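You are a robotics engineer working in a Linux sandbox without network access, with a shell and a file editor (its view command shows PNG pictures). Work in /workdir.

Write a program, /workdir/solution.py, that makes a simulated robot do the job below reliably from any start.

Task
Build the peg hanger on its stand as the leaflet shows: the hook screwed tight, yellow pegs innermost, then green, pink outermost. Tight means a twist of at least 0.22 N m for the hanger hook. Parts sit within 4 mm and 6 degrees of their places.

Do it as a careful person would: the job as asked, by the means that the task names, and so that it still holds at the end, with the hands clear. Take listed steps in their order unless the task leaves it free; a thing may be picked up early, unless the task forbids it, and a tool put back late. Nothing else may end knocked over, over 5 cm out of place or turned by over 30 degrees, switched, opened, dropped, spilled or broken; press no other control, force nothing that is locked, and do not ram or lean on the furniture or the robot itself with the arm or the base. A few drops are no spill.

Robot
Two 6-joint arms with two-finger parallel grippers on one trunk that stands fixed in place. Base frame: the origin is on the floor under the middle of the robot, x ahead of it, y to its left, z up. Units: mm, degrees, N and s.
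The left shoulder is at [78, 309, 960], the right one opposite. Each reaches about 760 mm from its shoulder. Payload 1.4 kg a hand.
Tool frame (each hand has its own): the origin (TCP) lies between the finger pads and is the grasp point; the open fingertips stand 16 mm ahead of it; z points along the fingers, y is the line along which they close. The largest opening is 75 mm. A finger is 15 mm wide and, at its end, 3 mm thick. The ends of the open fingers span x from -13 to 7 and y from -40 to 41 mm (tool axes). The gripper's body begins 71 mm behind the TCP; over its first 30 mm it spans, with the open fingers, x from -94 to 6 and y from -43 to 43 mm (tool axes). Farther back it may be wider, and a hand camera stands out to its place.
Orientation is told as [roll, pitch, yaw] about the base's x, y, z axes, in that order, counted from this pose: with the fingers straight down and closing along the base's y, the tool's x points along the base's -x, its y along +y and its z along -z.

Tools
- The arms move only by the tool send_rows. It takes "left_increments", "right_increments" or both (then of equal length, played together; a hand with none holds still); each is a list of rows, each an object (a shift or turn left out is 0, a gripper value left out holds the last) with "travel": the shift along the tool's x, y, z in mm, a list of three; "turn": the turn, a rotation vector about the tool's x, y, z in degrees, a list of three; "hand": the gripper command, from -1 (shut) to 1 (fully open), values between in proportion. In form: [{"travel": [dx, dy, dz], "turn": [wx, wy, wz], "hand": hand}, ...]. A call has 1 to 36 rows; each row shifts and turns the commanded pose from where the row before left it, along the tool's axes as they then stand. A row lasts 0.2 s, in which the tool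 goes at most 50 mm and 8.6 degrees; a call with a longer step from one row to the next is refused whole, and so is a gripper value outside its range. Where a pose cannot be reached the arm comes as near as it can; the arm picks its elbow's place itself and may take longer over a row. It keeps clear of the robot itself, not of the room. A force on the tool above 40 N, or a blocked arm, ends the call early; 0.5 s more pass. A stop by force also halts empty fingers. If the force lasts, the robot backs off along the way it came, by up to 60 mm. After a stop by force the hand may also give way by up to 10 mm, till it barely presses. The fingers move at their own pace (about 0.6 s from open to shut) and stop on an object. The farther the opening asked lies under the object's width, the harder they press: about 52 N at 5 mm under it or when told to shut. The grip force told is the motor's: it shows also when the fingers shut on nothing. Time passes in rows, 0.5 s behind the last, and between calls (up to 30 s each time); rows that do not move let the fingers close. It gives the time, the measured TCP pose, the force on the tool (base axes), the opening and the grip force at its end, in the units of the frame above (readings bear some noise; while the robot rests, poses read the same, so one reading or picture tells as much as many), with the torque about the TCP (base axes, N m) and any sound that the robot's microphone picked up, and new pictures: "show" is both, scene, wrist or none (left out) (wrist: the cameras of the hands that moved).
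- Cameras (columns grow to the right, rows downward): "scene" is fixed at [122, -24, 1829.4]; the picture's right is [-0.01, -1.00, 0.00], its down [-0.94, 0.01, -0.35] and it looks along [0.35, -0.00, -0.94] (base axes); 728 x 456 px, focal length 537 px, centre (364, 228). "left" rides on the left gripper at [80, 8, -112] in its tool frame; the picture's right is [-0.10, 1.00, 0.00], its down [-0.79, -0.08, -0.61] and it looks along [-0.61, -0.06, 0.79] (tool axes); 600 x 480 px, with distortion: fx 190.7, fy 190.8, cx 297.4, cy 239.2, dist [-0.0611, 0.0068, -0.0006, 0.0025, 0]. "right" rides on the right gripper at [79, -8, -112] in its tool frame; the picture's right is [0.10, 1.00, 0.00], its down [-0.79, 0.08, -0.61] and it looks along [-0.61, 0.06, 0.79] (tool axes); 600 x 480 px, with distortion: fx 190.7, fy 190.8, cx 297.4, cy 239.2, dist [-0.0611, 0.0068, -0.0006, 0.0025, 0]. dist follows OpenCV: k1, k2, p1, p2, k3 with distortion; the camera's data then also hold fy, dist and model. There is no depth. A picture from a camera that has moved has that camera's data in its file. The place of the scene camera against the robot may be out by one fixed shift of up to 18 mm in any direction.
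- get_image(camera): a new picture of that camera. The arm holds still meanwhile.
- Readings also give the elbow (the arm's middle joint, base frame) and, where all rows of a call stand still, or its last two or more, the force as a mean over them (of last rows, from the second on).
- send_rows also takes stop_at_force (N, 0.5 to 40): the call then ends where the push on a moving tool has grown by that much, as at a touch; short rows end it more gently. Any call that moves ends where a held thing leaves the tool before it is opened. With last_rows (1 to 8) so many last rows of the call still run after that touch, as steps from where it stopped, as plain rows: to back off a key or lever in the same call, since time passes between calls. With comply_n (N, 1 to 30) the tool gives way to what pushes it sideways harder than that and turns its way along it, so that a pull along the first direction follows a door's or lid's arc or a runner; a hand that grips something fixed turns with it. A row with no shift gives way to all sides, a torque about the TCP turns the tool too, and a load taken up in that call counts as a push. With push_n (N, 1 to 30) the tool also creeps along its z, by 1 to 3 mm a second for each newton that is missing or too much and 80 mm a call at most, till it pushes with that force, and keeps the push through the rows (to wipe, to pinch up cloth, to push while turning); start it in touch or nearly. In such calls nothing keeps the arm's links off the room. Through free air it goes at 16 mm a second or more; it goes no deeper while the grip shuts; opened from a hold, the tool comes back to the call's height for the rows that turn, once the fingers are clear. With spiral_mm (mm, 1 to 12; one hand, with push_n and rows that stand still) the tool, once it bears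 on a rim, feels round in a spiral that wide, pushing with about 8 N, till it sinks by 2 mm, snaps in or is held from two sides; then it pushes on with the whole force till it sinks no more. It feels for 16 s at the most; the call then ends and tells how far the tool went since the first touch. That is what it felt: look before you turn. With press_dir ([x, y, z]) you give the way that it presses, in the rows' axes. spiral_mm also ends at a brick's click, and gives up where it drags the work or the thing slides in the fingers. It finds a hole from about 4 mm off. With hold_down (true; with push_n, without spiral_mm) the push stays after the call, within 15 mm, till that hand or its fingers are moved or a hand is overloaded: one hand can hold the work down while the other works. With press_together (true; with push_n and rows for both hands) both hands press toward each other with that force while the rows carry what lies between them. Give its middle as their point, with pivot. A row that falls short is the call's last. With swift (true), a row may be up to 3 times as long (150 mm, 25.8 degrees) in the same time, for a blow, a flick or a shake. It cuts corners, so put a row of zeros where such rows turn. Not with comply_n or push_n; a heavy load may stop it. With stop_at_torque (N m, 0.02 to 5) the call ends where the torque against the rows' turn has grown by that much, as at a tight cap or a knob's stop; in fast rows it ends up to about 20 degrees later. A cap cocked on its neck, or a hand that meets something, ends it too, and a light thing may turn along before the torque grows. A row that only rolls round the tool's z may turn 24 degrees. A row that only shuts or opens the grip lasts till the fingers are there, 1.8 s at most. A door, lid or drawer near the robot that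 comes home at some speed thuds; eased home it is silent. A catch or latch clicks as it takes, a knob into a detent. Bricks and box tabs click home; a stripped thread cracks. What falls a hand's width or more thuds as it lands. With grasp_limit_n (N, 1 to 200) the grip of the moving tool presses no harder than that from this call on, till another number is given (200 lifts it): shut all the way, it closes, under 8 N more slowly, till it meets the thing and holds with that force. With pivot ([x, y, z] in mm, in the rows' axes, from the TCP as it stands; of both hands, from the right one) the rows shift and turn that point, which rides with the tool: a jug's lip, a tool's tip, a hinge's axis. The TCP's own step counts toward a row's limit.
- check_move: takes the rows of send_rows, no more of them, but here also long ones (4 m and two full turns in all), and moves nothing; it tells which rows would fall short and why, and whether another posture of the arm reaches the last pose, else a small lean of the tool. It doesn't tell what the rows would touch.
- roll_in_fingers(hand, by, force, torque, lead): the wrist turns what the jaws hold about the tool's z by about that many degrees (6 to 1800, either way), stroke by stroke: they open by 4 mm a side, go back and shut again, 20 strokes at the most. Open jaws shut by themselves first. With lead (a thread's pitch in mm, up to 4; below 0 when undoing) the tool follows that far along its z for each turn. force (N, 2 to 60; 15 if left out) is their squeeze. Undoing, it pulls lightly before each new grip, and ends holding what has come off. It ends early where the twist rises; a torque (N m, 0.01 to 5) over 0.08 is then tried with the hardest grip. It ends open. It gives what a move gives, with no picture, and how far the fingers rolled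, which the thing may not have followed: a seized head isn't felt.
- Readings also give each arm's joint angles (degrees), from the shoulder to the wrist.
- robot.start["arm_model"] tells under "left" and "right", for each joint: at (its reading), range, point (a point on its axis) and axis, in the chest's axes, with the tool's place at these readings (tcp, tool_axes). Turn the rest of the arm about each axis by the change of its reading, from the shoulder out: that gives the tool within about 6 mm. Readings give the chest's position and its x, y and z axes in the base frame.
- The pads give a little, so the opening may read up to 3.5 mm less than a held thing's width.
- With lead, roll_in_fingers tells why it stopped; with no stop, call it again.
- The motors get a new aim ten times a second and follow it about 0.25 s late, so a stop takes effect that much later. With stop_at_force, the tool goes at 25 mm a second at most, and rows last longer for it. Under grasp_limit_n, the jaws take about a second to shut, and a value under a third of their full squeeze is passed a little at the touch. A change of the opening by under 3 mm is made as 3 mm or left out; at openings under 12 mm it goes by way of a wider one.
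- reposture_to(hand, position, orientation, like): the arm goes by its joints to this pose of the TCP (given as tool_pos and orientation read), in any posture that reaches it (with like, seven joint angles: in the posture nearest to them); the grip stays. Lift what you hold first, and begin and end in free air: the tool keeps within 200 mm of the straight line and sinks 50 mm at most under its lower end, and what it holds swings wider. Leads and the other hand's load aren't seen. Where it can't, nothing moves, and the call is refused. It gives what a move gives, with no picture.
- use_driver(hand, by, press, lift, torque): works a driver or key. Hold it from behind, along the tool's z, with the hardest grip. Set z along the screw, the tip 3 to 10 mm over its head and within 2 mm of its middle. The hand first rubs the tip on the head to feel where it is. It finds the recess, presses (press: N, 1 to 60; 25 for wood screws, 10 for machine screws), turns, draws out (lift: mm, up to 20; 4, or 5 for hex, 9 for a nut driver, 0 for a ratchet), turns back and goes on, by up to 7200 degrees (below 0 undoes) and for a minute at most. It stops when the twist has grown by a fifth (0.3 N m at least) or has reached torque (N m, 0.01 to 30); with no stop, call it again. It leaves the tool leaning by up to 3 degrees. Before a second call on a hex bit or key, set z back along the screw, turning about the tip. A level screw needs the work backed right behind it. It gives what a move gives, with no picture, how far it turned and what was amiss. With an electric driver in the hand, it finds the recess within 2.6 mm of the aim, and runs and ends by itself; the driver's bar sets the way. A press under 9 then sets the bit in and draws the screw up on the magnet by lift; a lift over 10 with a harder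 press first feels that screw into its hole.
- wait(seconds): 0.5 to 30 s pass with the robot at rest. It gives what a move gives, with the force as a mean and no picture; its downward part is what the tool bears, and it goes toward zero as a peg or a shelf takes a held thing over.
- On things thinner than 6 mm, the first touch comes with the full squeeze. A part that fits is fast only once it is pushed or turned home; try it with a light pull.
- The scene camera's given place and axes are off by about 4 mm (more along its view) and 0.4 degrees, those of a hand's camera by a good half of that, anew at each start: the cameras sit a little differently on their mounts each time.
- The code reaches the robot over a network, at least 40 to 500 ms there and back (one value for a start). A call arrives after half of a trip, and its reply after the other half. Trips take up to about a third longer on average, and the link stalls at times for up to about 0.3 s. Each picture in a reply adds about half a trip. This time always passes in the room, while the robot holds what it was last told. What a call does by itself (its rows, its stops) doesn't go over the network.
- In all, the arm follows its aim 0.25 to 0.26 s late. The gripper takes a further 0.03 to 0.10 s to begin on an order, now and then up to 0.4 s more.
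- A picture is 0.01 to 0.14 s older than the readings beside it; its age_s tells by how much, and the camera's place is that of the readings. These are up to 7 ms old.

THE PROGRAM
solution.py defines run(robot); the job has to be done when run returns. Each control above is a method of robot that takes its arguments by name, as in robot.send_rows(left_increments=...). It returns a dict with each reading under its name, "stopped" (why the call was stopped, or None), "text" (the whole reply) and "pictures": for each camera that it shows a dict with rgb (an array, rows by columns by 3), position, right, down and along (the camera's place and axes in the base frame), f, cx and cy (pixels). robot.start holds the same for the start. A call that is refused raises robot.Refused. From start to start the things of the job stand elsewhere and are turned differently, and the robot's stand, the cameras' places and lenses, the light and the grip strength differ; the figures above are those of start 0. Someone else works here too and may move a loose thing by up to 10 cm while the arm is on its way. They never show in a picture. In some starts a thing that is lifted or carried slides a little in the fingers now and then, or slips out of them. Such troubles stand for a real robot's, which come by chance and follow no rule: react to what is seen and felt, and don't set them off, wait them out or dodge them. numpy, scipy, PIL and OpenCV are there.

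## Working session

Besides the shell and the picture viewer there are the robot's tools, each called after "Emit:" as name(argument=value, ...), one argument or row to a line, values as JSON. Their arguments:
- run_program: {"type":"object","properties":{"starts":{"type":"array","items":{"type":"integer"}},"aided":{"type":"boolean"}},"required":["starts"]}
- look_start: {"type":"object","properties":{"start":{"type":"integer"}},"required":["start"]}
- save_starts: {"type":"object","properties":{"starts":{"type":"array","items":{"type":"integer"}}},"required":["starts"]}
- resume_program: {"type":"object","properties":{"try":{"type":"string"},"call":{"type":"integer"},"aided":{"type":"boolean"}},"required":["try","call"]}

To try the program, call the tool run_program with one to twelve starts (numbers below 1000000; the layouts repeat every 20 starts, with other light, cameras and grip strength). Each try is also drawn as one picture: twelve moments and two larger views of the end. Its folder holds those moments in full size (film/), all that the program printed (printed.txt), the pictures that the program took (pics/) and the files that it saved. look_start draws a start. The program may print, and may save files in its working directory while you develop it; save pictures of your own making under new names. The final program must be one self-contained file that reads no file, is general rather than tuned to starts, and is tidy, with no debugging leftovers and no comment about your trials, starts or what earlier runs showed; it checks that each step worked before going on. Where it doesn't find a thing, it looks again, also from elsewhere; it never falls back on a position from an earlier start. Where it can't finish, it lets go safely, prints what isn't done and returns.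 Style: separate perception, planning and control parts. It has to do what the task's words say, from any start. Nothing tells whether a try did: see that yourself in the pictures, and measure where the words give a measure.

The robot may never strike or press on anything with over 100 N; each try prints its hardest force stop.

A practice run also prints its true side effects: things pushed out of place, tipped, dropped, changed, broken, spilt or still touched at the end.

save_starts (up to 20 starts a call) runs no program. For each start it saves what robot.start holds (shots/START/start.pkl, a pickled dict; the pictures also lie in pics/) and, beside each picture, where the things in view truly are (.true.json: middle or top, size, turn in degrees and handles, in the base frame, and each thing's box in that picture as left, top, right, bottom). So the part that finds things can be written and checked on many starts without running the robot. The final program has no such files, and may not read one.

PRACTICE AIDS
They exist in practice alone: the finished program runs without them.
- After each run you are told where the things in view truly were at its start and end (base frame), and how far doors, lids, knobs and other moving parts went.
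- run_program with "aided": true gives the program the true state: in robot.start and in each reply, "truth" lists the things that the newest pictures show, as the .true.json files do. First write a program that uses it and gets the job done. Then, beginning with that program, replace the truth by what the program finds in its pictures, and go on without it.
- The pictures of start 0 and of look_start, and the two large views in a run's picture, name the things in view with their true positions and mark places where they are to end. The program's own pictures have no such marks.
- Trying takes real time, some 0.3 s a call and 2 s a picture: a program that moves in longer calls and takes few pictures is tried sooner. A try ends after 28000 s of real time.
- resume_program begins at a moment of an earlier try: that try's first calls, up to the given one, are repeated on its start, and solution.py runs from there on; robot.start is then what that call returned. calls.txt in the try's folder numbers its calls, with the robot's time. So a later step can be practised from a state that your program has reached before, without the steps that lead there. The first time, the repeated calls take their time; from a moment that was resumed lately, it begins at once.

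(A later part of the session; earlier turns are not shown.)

```bash
cd /workdir; cat runs/015_start23/log.txt
```

```text
[1] TEXT left ['head pan, tilt: [-1.4, 56.2]']
[10] fast 1 [ 2.65  4.23  9.12  0.2  -0.74  0.14] [-0.35 -0.61 -0.81  0.99  0.37 -0.49]
[11] fast -1 [-0.98 -3.55 -6.28 -0.47  0.64 -0.03] [ 0.16  0.7   0.09 -0.49 -0.57  0.46]
[12] fast 1 [-2.55  5.83  2.82  0.46 -0.01  0.22] [-0.24 -1.66  2.29 -0.35  0.32 -0.23]
[13] fast -1 [ -0.58  -4.45 -10.68  -0.45   0.91   0.08] [ 0.2   1.27 -0.03 -0.73 -0.61  0.64]
[14] fast 1 [-2.25  8.43  4.72  0.7  -0.25  0.14] [-0.4  -2.14  2.74 -0.33  0.47 -0.61]
[15] fast -1 [ -2.78  -0.15 -13.38  -0.11   1.13   0.03] [-0.04  0.38  2.1  -1.57 -0.58  0.28]
[16] fast 1 [-1.65  5.23  6.12  0.17 -0.42  0.17] [-0.25 -1.96  2.27 -0.54  0.27 -0.26]
[17] fast -1 [ -1.18  -3.35 -11.48  -0.25   0.99  -0.27] [ 0.14  1.16  0.3  -0.74 -0.68  0.21]
[18] mid 1 [-1.65  8.33  3.72  0.59  0.   -0.03] [-0.51 -1.69  2.1   0.03  0.13 -0.73]
[20] mid -1 [ -0.08  -3.65 -10.38  -0.12   0.86  -0.08] [ 0.18  1.49 -0.54 -0.29 -0.42  0.34]
[21] mid 1 [ 1.25  6.93  2.72  0.58 -0.13  0.13] [-0.52 -0.66  0.48  0.5   0.26 -0.64]
[22] mid -1 [ 0.62 -5.45 -7.28 -0.74  0.49 -0.18] [ 0.2   1.13 -0.4  -0.7  -0.77  0.43]
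[24] mid 1 [-0.05  6.13  0.62  0.94  0.23  0.13] [-0.34 -0.19 -0.1   1.07  0.45 -0.54]
[25] mid -1 [-0.78 -6.45 -7.68 -0.46  0.78 -0.37] [ 0.39  1.45 -1.   -0.03 -0.68  0.38]
[26] mid 1 [-1.95  7.13  3.22  0.84 -0.11  0.04] [-0.29 -1.49  1.81  0.15  0.51 -0.63]
[28] mid -1 [ -2.48  -4.45 -11.78  -0.1    1.26  -0.01] [ 0.34  1.38 -0.12 -0.26 -0.48  0.61]
[31] slow 1 [-0.75  6.83  4.32  0.84 -0.1   0.24] [-0.32 -1.04  0.74  0.74  0.6  -0.48]
[35] slow -1 [-1.88 -1.65 -8.98 -0.31  1.05 -0.32] [-0.02  0.71  0.54 -0.49 -0.84  0.06]
[38] slow 1 [-0.55  7.43  3.72  0.57 -0.26  0.18] [-0.44 -1.54  1.9  -0.18  0.39 -0.55]
[41] slow -1 [-1.18 -2.85 -8.98 -0.25  0.86 -0.02] [ 0.13  0.91  0.23 -0.55 -0.52  0.39]
[45] slow 1 [ 0.75  6.33  6.52  0.33 -0.73  0.09] [-0.4  -1.63  1.62 -0.32  0.4  -0.63]
[48] slow -1 [-1.08 -2.95 -9.98 -0.45  0.91 -0.02] [ 0.07  0.87  0.54 -0.88 -0.72  0.44]
[52] slow 1 [-0.05  6.93  3.12  0.84 -0.11  0.04] [-0.39 -0.82  0.6   0.7   0.46 -0.71]
[55] slow -1 [-2.68 -4.05 -9.78 -0.25  0.99  0.13] [ 0.32  0.8   0.58 -0.7  -0.41  0.73]
[57] still 1 [-1.85  7.03  1.62  0.95  0.36  0.17] [-0.33 -0.79  0.75  0.93  0.43 -0.45]
[59] still -1 [-0.78 -4.15 -7.88 -0.4   0.58 -0.18] [ 0.23  0.82  0.23 -0.77 -0.54  0.34]
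[62] still 1 [-1.45  6.13  4.92  0.64 -0.19  0.28] [-0.25 -1.41  1.36  0.29  0.56 -0.31]
[64] still -1 [ -2.18  -1.25 -12.28  -0.09   1.53   0.09] [-0.02  1.27  0.14 -0.15 -0.7   0.44]
[66] still 1 [-0.75  7.03  7.52  0.4  -0.66  0.39] [-0.34 -2.14  2.3  -0.43  0.62 -0.33]
[68] still -1 [-2.68 -2.05 -9.78 -0.11  1.    0.08] [ 0.16  0.57  0.97 -0.77 -0.41  0.48]
[70] still 1 [-3.05  8.43  3.82  1.08  0.37  0.42] [-0.33 -1.35  1.26  1.04  0.65 -0.29]
[72] still -1 [-0.38 -4.85 -5.88 -0.54  0.44 -0.18] [ 0.26  0.81 -0.14 -0.58 -0.57  0.39]
[73] hold [-0.38 -4.75 -5.88 -0.54  0.44 -0.18] [ 0.25  0.79 -0.11 -0.59 -0.58  0.38]
[74] hold [-0.38 -4.75 -5.88 -0.54  0.44 -0.18] [ 0.25  0.79 -0.11 -0.59 -0.58  0.38]
[75] hold [-0.38 -4.65 -5.88 -0.54  0.44 -0.18] [ 0.24  0.77 -0.08 -0.61 -0.58  0.37]
[76] tiny [-1.31 -2.94 -6.71 -0.43  0.64 -0.11] [ 0.13  0.51  0.51 -0.7  -0.6   0.33]
[76] tiny [-1.24 -3.33 -6.35 -0.53  0.63 -0.15] [ 0.13  0.52  0.42 -0.68 -0.69  0.34]
[77] tiny [-2.56 -2.72 -6.88 -0.56  0.69 -0.08] [ 0.13  0.06  1.38 -1.13 -0.71  0.42]
[78] tiny [-2.69 -0.41 -8.22 -0.17  1.05 -0.06] [-0.03  0.34  1.02 -0.54 -0.63  0.21]
[79] tiny [-2.41 -0.2  -8.35 -0.2   0.98  0.05] [-0.06  0.27  1.21 -0.74 -0.58  0.28]
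[80] tiny [-2.43 -0.99 -8.49 -0.3   0.97  0.01] [-0.01  0.31  1.18 -0.81 -0.65  0.34]
[80] tiny [-2.35 -1.48 -8.33 -0.4   0.96 -0.12] [-0.    0.35  1.1  -0.81 -0.77  0.26]
[81] tiny [-2.87 -1.57 -7.56 -0.43  0.88 -0.11] [ 0.04  0.09  1.4  -0.95 -0.75  0.3 ]
[84] tr [-1.51  3.31 -2.08  0.06  0.38  0.27] [-0.25 -0.64  1.53 -0.55 -0.12  0.09]
[87] tr [-1.91  3.61 -1.28  0.25  0.33  0.17] [-0.21 -0.71  1.45 -0.32  0.02 -0.05]
[89] tr [-1.41  2.41 -0.88 -0.1   0.11  0.22] [-0.17 -0.88  1.8  -0.89 -0.1   0.11]
[92] tr [-3.51  1.71  0.82  0.11  0.19 -0.03] [ 0.03 -1.1   1.76 -0.43 -0.01  0.  ]
[94] tr [-3.01  2.61 -0.28  0.12  0.32  0.02] [-0.09 -0.96  1.71 -0.41 -0.1  -0.04]
[97] tr [-3.71  2.71 -1.18  0.25  0.33  0.27] [-0.01 -1.12  2.18 -0.67  0.16  0.21]
[100] tr [-2.11  3.11  1.62  0.04  0.12  0.07] [-0.18 -1.06  1.53 -0.34 -0.08 -0.08]
[102] tr [-0.81  4.61 -3.08  0.31  0.27  0.32] [-0.32 -0.62  1.69 -0.68  0.11 -0.07]
```

```bash
cd /workdir; wc -l src/*.py dev/*.py; cat solution.py; cat src/a_geometry.py src/b_parts.py
```

```text
   293 src/a_geometry.py
   121 src/b_parts.py
   261 src/c_perception.py
   303 src/d_world.py
   292 src/e_planning.py
   132 src/f_control.py
   321 src/g_job.py
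    46 dev/ba.py
    12 dev/chk.py
    15 dev/col.py
    20 dev/h1.py
    22 dev/h2.py
    37 dev/h3.py
    16 dev/h4.py
    11 dev/h5.py
    42 dev/hooks.py
    42 dev/kin.py
    30 dev/lib.py
    30 dev/models.py
    15 dev/mont.py
    10 dev/reach.py
    34 dev/rob.py
     6 dev/t1.py
    22 dev/t10.py
     9 dev/t11.py
    27 dev/t12.py
    23 dev/t2.py
    12 dev/t3.py
    11 dev/t4.py
    13 dev/t5.py
    19 dev/t6.py
    35 dev/t7.py
    35 dev/t8.py
    16 dev/t9.py
   163 dev/vis.py
    14 dev/vw.py
    13 dev/zoom.py
  2523 total
import sys;sys.path.insert(0,'/workdir/dev')
import hooks
from hooks import *
def run(robot):
    J=job(robot);W=J.world;D=[]
    try:
        for H in J.hands.values():H.anchor()
        H=J.hands['left'];K=H.linkage
        H.sweep([H.limb.joints_for(lookout(H.limb,(535,0,1000),-45,40))]);H.sweep([H.limb.joints_for(lookout(H.limb,(535,0,900),-45,30))])
        q=H.target;sg=H.TREMOR_SIGNS;T=K.forward(q)
        def mv(path,tag):
            H.send(path);e=between(K.forward(path[-1]),K.forward(H.limb.joints));D.append(dict(tag=tag,path=np.array(path),got=H.limb.joints,e=e));return e
        for tag,ks in(('fast',(1,)),('mid',(.3,.6,.8,1)),('slow',np.linspace(.1,1,14)),('still',(.3,.6,.8,1,1,1,1,1))):
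            for s in(1,-1)*4:
                a=q-s*sg*2.2;c=q+s*sg*2.2;e=mv([a+(c-a)*k for k in ks],tag);log(tag,s,e,H.limb.joints-c)
        for i in range(3):log('hold',mv([c],'hold'),H.limb.joints-c)
        for i in range(8):c=c-sg*.06;log('tiny',mv([c],'tiny'),H.limb.joints-c)
        for i in range(8):
            H.target=q;e=mv(H.trembling([q],8),'tr');log('tr',e,H.limb.joints-q)
    except Exception:log(traceback.format_exc())
    pickle.dump(D,open('D.pkl','wb'))
"""Builds the peg hanger on its stand: hub, four arms, hook, then the pegs by colour.

Lengths are in mm and angles in degrees.  A pose is a 4 x 4 matrix.  A twist is a shift
and a rotation vector, both along the outer frame's axes and about the body's own origin.
"""
import functools
import itertools
from dataclasses import dataclass, field

import cv2
import numpy as np
from scipy.spatial import ConvexHull, cKDTree
from scipy.spatial.transform import Rotation

# ======================================================================================
# Geometry
# ======================================================================================

X, Y, Z = np.eye(3)
RAD = np.pi / 180


def rot(vector):
    return Rotation.from_rotvec(np.asarray(vector, float) * RAD).as_matrix()


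def pose(rotation=np.eye(3), position=(0, 0, 0)):
    matrix = np.eye(4)
    matrix[:3, :3], matrix[:3, 3] = rotation, position
    return matrix


def at(x=0.0, y=0.0, z=0.0, yaw=0.0):
    return pose(rot(yaw * Z), (x, y, z))


def inverse(matrix):
    return pose(matrix[:3, :3].T, -matrix[:3, :3].T @ matrix[:3, 3])


def apply(matrix, points):
    return points @ matrix[:3, :3].T + matrix[:3, 3]


def nudge(matrix, twist):
    return pose(rot(twist[3:]) @ matrix[:3, :3], matrix[:3, 3] + twist[:3])


def shifted(matrix, shift):
    return pose(matrix[:3, :3], matrix[:3, 3] + shift)


def between(start, end):
    """The twist that takes start to end."""
    turn = Rotation.from_matrix(end[:3, :3] @ start[:3, :3].T).as_rotvec() / RAD
    return np.r_[end[:3, 3] - start[:3, 3], turn]


def carried(offset):
    """Maps a body's twist to the twist of a point fixed to it at this offset."""
    matrix = np.eye(6)
    matrix[:3, 3:] = np.cross(np.eye(3), offset).T * RAD
    return matrix


def turned(matrix):
    """Maps a twist along a frame's own axes to the outer axes."""
    return np.kron(np.eye(2), matrix[:3, :3])


def norm(vectors):
    return np.linalg.norm(vectors, axis=-1)


def unit(vectors):
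    return vectors / np.maximum(norm(vectors), 1e-9)[..., None]


def facing(direction, position=(0, 0, 0)):
    """A pose whose z axis is the given direction."""
    z = unit(np.asarray(direction, float))
    x = unit(np.cross(Y if abs(z[1]) < 0.9 else X, z))
    return pose(np.c_[x, np.cross(z, x), z], position)


def nearest_rotation(matrix):
    u, _, vt = np.linalg.svd(matrix)
    return u @ vt


def lean(matrix):
    """Degrees between a pose's z axis and the vertical."""
    return np.arccos(np.clip(matrix[2, 2], -1, 1)) / RAD


def dashes(start, end, step):
    """Points and tangents spread along a line."""
    count = max(1, int(norm(end - start) / step))
    points = start + np.outer(np.arange(1, count + 1) / (count + 1), end - start)
    return points, np.tile(unit(end - start), (count, 1))


class Solid:
    """A convex solid: what lies behind all its planes, less its holes."""

    def __init__(self, corners, holes=()):
        self.corners, self.holes = np.asarray(corners, float), holes
        self.hull = ConvexHull(self.corners)
        self.planes = np.unique(self.hull.equations.round(5), axis=0)

    def distance(self, points):
        return (points @ self.planes[:, :3].T + self.planes[:, 3]).max(-1)

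    def span(self, eye, rays, grow):
        """Where along each ray it enters and leaves the solid."""
        slope = rays @ self.planes[:, :3].T
        slope[np.abs(slope) < 1e-9] = 1e-9
        reach = (grow - self.planes[:, :3] @ eye - self.planes[:, 3]) / slope
        return np.where(slope < 0, reach, -1e9).max(1), np.where(slope > 0, reach, 1e9).min(1)

    def hides(self, eye, rays, grow):
        enter, leave = self.span(eye, rays, grow)
        enter, leave = np.maximum(enter, 0), np.minimum(leave, 1)
        hidden = leave > enter
        for hole in self.holes if hidden.any() else ():
            start, end = hole.span(eye, rays, 0.05 - grow)
            hidden &= (start > enter) | (end < leave)
        return hidden

    def creases(self, step):
        hull = self.hull
        for facet, neighbours in enumerate(hull.neighbors):
            for corner, other in enumerate(neighbours):
                if other > facet and hull.equations[facet, :3] @ hull.equations[other, :3] < 0.9:
                    yield dashes(*self.corners[np.delete(hull.simplices[facet], corner)], step)

    def flanks(self, eye, step):
        return []


class Cylinder(Solid):
    def __init__(self, radius, bottom, top, frame=np.eye(4), holes=()):
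        self.radius, self.ends, self.frame, self.holes = radius, (bottom, top), frame, holes
        self.origin, self.axis = frame[:3, 3], frame[:3, 2]
        level = self.axis @ self.origin
        self.planes = np.array([[*self.axis, -top - level], [*-self.axis, bottom + level]])
        self.corners = np.vstack([points for points, _ in self.creases(radius / 3)])

    def across(self, vectors):
        return vectors - (vectors @ self.axis)[..., None] * self.axis

    def distance(self, points):
        return np.maximum(super().distance(points), norm(self.across(points - self.origin)) - self.radius)

    def span(self, eye, rays, grow):
        enter, leave = super().span(eye, rays, grow)
        eye, rays = self.across(eye - self.origin), self.across(rays)
        a, b = (rays ** 2).sum(1) + 1e-12, rays @ eye
        root = np.sqrt(np.maximum(b * b - a * (eye @ eye - (self.radius + grow) ** 2), 0))
        return np.maximum(enter, (-b - root) / a), np.minimum(leave, (-b + root) / a)

    def creases(self, step):
        count = max(12, int(2 * np.pi * self.radius / step))
        angle = (np.arange(count) + 0.5) * 2 * np.pi / count
        outward = np.c_[np.cos(angle), np.sin(angle), np.zeros(count)]
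        for z in self.ends:
            yield apply(self.frame, self.radius * outward + z * Z), np.cross(Z, outward) @ self.frame[:3, :3].T

    def flanks(self, eye, step):
        """The two lines along which the eye grazes the cylinder."""
        toward = self.across(eye - self.origin)
        angle = np.arccos(min(1, self.radius / (norm(toward) + 1e-9))) / RAD
        feet = self.origin + self.radius * rot(np.outer((-angle, angle), self.axis)) @ unit(toward)
        return [dashes(*(foot + z * self.axis for z in self.ends), step) for foot in feet]


def box(xs, ys, zs, frame=np.eye(4), holes=()):
    return Solid(apply(frame, np.array(list(itertools.product(xs, ys, zs)), float)), holes)


def both(half):
    return -half, half


class Body:
    """A union of solids, with its edges and clouds of points on and within it."""

    def __init__(self, solids, step=2.5):
        self.solids, self.step = solids, step
        self.corners = np.vstack([solid.corners for solid in solids])
        self.centre = (self.corners.min(0) + self.corners.max(0)) / 2
        self.radius = norm(self.corners - self.centre).max()

    def distance(self, points):
        """Roughly how far each point lies outside; holes count as filled."""
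        return np.min([solid.distance(points) for solid in self.solids], axis=0)

    def depth(self, points):
        return np.max([np.min([-solid.distance(points)] + [hole.distance(points) for hole in solid.holes], axis=0)
                       for solid in self.solids], axis=0)

    def hides(self, eye, points, grow):
        return np.any([solid.hides(eye, points - eye, grow) for solid in self.solids], axis=0)

    def sample(self):
        """Keeps those creases of the solids that are still creases of their union."""
        lines = [line for solid in self.solids for piece in (solid, *solid.holes) for line in piece.creases(self.step)]
        points, tangents = map(np.vstack, zip(*lines))
        u = unit(np.cross(tangents, (0.31, 0.53, 0.79)))
        angles = np.arange(24) * np.pi / 12
        filled = np.mean([self.depth(points + 0.3 * (np.cos(a) * u + np.sin(a) * np.cross(tangents, u))) > 0
                          for a in angles], axis=0)
        sharp = np.abs(np.abs(filled - 0.5) - 0.28) < 0.2
        self.edge_points, self.edge_tangents = points[sharp], tangents[sharp]
        grid = []
        for solid in self.solids:
            axes = [np.linspace(low + 0.01, high - 0.01, int((high - low) / (2 * self.step)) + 3)
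                    for low, high in zip(solid.corners.min(0), solid.corners.max(0))]
            grid.append(np.stack(np.meshgrid(*axes), -1).reshape(-1, 3))
        grid = np.vstack(grid)
        depth = self.depth(grid)
        self.cloud = np.vstack([self.edge_points, grid[(depth > 0) & (depth < 1.5 * self.step)]])
        self.core = np.random.default_rng(0).permutation(grid[depth > 0.8])[:60]
        return self

    def outline(self, eye):
        lines = [line for solid in self.solids for line in solid.flanks(eye, self.step)]
        return map(np.vstack, zip((self.edge_points, self.edge_tangents), *lines))


class Linkage:
    """Kinematics of one arm: a swivel, three parallel hinges and a two-axis wrist."""
    JOINTS = [0, 1, 3, 4, 5, 6]
    SQUARE = np.array([0.0, 0, 90, 0, 90, 0])
    STRAIGHT_ELBOW = 15.0

    def __init__(self, model, chest):
        self.limits = np.array(model["range"], float)[self.JOINTS]
        self.limits[2, 0] = self.STRAIGHT_ELBOW
        self.zero = np.array(model["at"])[self.JOINTS]
        self.points = np.array(model["point"])[self.JOINTS] + chest
        self.axes = unit(np.array(model["axis"])[self.JOINTS])
        self.tool = pose(nearest_rotation(np.array(model["tool_axes"]).T), np.array(model["tcp"]) + chest)
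        tool, self.points, axes = self.chain(self.SQUARE)
        self.zero, self.axes, self.tool = self.SQUARE, axes.round(), pose(tool[:3, :3].round(), tool[:3, 3])
        self.points[:, 1] = self.tool[1, 3] = self.points[:, 1].mean()
        self.points[4, 2] = self.points[5, 2] = self.points[3, 2]
        self.points[2, 0] = self.points[1, 0]
        self.base = self.points[0]
        self.signs = (self.axes * [-Z, Y, Y, Y, Z, -X]).sum(1)

    def chain(self, joints):
        """The tool's pose, and a point on and the direction of each joint's axis."""
        motion, points, axes = np.eye(4), [], []
        for point, axis, turn in zip(self.points, self.axes, rot(self.axes * (joints - self.zero)[:, None])):
            points.append(apply(motion, point))
            axes.append(motion[:3, :3] @ axis)
            motion = motion @ pose(turn, point - turn @ point)
        return motion @ self.tool, np.array(points), np.array(axes)

    def forward(self, joints):
        return self.chain(joints)[0]

    def jacobian(self, joints):
        tool, points, axes = self.chain(joints)
        return np.vstack([np.cross(axes, tool[:3, 3] - points).T * RAD, axes.T])

    def backward(self, tools):
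        """Joint angles for one pose or many; beyond reach, the elbow's angle runs on below straight."""
        base, shoulder, elbow, hinge, wrist, _ = self.points
        rotation = tools[..., :3, :3] @ self.tool[:3, :3].T
        centre = tools[..., :3, 3] + rotation @ (wrist - self.tool[:3, 3]) - base
        swivel = np.arctan2(centre[..., 1], centre[..., 0])
        cos, sin = np.cos(swivel)[..., None], np.sin(swivel)[..., None]
        radial = cos * rotation[..., 0, :] + sin * rotation[..., 1, :]
        sideways = cos * rotation[..., 1, :] - sin * rotation[..., 0, :]
        pitch = np.arctan2(-rotation[..., 2, 0], radial[..., 0])
        link = wrist[0] - hinge[0]
        out = norm(centre[..., :2]) - link * np.cos(pitch) - (shoulder - base)[0]
        up = centre[..., 2] + link * np.sin(pitch) - (shoulder - base)[2]
        upper, fore = norm(elbow - shoulder), norm(hinge - elbow)
        cosine = (out ** 2 + up ** 2 - upper ** 2 - fore ** 2) / (2 * upper * fore)
        bend = np.arccos(np.clip(cosine, -1, 1))
        raised = np.arctan2(out, up) - np.arctan2(fore * np.sin(bend), upper + fore * np.cos(bend))
        folded = bend + np.arcsin((hinge - elbow)[2] / fore) - np.maximum(cosine - 1, 0)
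        angles = np.stack([-swivel, raised, folded, (pitch - raised - folded + 1.5 * np.pi) % (2 * np.pi) - np.pi,
                           np.arccos(np.clip(-sideways[..., 0], -1, 1)),
                           np.arctan2(sideways[..., 2], sideways[..., 1])], -1) / RAD
        return self.SQUARE + self.signs * (angles - self.SQUARE)

    def room(self, joints):
        """Degrees left to the nearest joint limit."""
        return np.minimum(joints - self.limits[:, 0], self.limits[:, 1] - joints).min(-1)


# ======================================================================================
# Shapes of the things and of the robot
# ======================================================================================

TABLE = 740.0
TABLE_AREA = np.array([[320.0, -560.0], [900.0, 560.0]])
POST_TOP, TENON_TOP = 85.5, 98.4
HUB_TOP, STUD_TOP = 27.7, 51.5
SOCKET = 17.5
ARM_THICK, TONGUE, TONGUE_END = 9.2, -70.5, -29.0
RINGS = (-20.0, 20.0, 60.0)
RAIL_TOP, RACK_TOP = 26.8, 90.0
PEG_HEAD, PEG_LENGTH = 13.2, 92.0
HOOK_EYE = 52.5
RACK_HOLES = [(x, y) for x in (-50, 0, 50) for y in (-69, -23, 23, 69)]
PEG_COLOURS = ("yellow", "green", "pink")
ON_RAILS = at(z=RAIL_TOP + ARM_THICK)


@dataclass(eq=False)
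class Part:
    """A kind of thing: its shape, by how many equal steps it can be turned, and how it may lie."""
    name: str
    body: Body
    symmetry: int
    rests: list = field(default_factory=lambda: [np.eye(4)])


def lying(body, *downs):
    """The poses in which a body lies on the table with about these of its directions downward."""
    planes = ConvexHull(body.corners).equations
    centre = body.core.mean(0)
    feet = centre - (planes[:, :3] @ centre + planes[:, 3])[:, None] * planes[:, :3]
    stable = planes[(feet @ planes[:, :3].T + planes[:, 3]).max(1) < 0.3]
    faces = [stable[(stable[:, :3] @ down).argmax()] for down in downs]
    return [pose(Rotation.align_vectors(-Z, face[:3])[0].as_matrix(), -face[3] * Z) for face in faces]


def stand_part():
    return Part("stand", Body([Cylinder(49.6, 0, 11.2), Cylinder(16.2, 11, POST_TOP),
                               box(both(7.85), both(7.85), (POST_TOP - 1, TENON_TOP))]).sample(), 4)


def hub_part():
    sockets = [box((SOCKET - 4.15, SOCKET + 4.15), both(6.25), (4, HUB_TOP + 1), at(yaw=yaw))
               for yaw in range(0, 360, 90)]
    body = Body([box(both(26), both(26), (0, HUB_TOP), holes=sockets), Cylinder(4.7, HUB_TOP - 1, STUD_TOP)]).sample()
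    return Part("hub", body, 4, lying(body, -Z, X, X + 1.2 * Z))


def arm_part():
    flat = (-ARM_THICK, 0)
    rings = [Cylinder(14.9, *flat, at(x), [Cylinder(9.25, -ARM_THICK - 0.1, 0.1, at(x))]) for x in RINGS]
    necks = [box((x + 11, x + 29), both(6.95), flat) for x in RINGS[:2]]
    bar = box((-75, RINGS[0] - 10), both(9.85), flat)
    tongue = box((TONGUE - 3.9, TONGUE + 3.9), both(5.9), (TONGUE_END, -1))
    body = Body(rings + necks + [bar, tongue]).sample()
    return Part("arm", body, 1, lying(body, -Z, Y, -Y, Z))


def hook_part():
    upright = pose(rot(90 * X), (0, 0, HOOK_EYE))
    mouth = Solid([(x, y, z + HOOK_EYE) for x, z in ((0, 0), (-40, -8), (-40, -40), (0, -40)) for y in both(3.85)])
    eye = Cylinder(22, *both(3.75), upright, [Cylinder(15, *both(3.85), upright), mouth])
    body = Body([Cylinder(26, 0, 4.8), Cylinder(14.2, 4, 20), eye]).sample()
    return Part("hook", body, 1, lying(body, -Z, Y + 0.3 * Z, 0.3 * Z - Y))


def peg_part():
    jaws = Solid([(x, y, z) for x in both(4.5) for half, z in ((7.7, -38), (5, -82), (2.2, -PEG_LENGTH)) for y in both(half)])
    body = Body([Cylinder(11.1, -PEG_HEAD, 0), Cylinder(8.2, -23, -PEG_HEAD + 1), Cylinder(2, -40, -22), jaws]).sample()
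    return Part("peg", body, 1, lying(body, X, Y))


def rack_part():
    legs = [box(both(75), (95.4, 104.6), (0, RACK_TOP), at(yaw=yaw)) for yaw in (0, 180)]
    return Part("rack", Body([box(both(75), both(104.6), (RACK_TOP - 8, RACK_TOP))] + legs, 4).sample(), 2)


def rails_part():
    rails = [box((x - 4.8, x + 4.8), both(100), (0, RAIL_TOP)) for x in (-46, 40)]
    ties = [box((-46, 40), (y - 4, y + 4), (0, 8)) for y in both(96)]
    return Part("rails", Body(rails + ties).sample(), 1)


def leaflet_part():
    return Part("leaflet", Body([box((0, 298), both(210.5), (-2, 0))], 5).sample(), 1,
                [pose(rot(-56.5 * Y), (0, 0, 3))])


STAND, HUB, ARM, HOOK, PEG = stand_part(), hub_part(), arm_part(), hook_part(), peg_part()
RACK, RAILS, LEAFLET = rack_part(), rails_part(), leaflet_part()

FINGER_TIP = ((6, 16, 3), (-7, 16, 3), (-17, 4, 5), (-35, -18, 9), (5.5, -18, 10), (5.5, 0, 7))
FINGER_ROOT = ((-35, -18, 9), (5.5, -18, 10), (5.5, -62, 25), (-55, -33, 10), (-55, -62, 25))
FINGER_HEEL = ((-55, -33, 10), (-95, -47, 6), (-95, -62, 12), (-55, -62, 25))


def finger(side):
    """One finger with its pad in the plane y = 0; each corner is x, z and the thickness there."""
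    return Body([Solid([(x, side * y, z) for x, z, thick in piece for y in (0, thick)])
                 for piece in (FINGER_TIP, FINGER_ROOT, FINGER_HEEL)])


FINGERS = {side: finger(side) for side in (-1, 1)}
PALM = Body([box((-94, 6), both(43), (-101, -66)), Cylinder(32, -205, -100, at(-44))])
CAMERA_POD = Body([box((74, 102), both(21), (-136, -106)), box((-20, 80), both(12), (-130, -112))])
UPPER_ARM = Body([Cylinder(48, -30, 300)])
WRIST = Body([Cylinder(48, -45, 85)])


def gripper(opening):
    """The bodies of a gripper, each with its pose in the tool frame."""
    return [(body, at(y=side * opening / 2)) for side, body in FINGERS.items()] + [(PALM, at()), (CAMERA_POD, at())]


def links(points):
    """The bodies of an arm's links, given the points on its joints' axes."""
    return [(body, facing(points[i + 1] - points[i], points[i])) for i, body in ((1, UPPER_ARM), (2, UPPER_ARM), (3, WRIST))]
```

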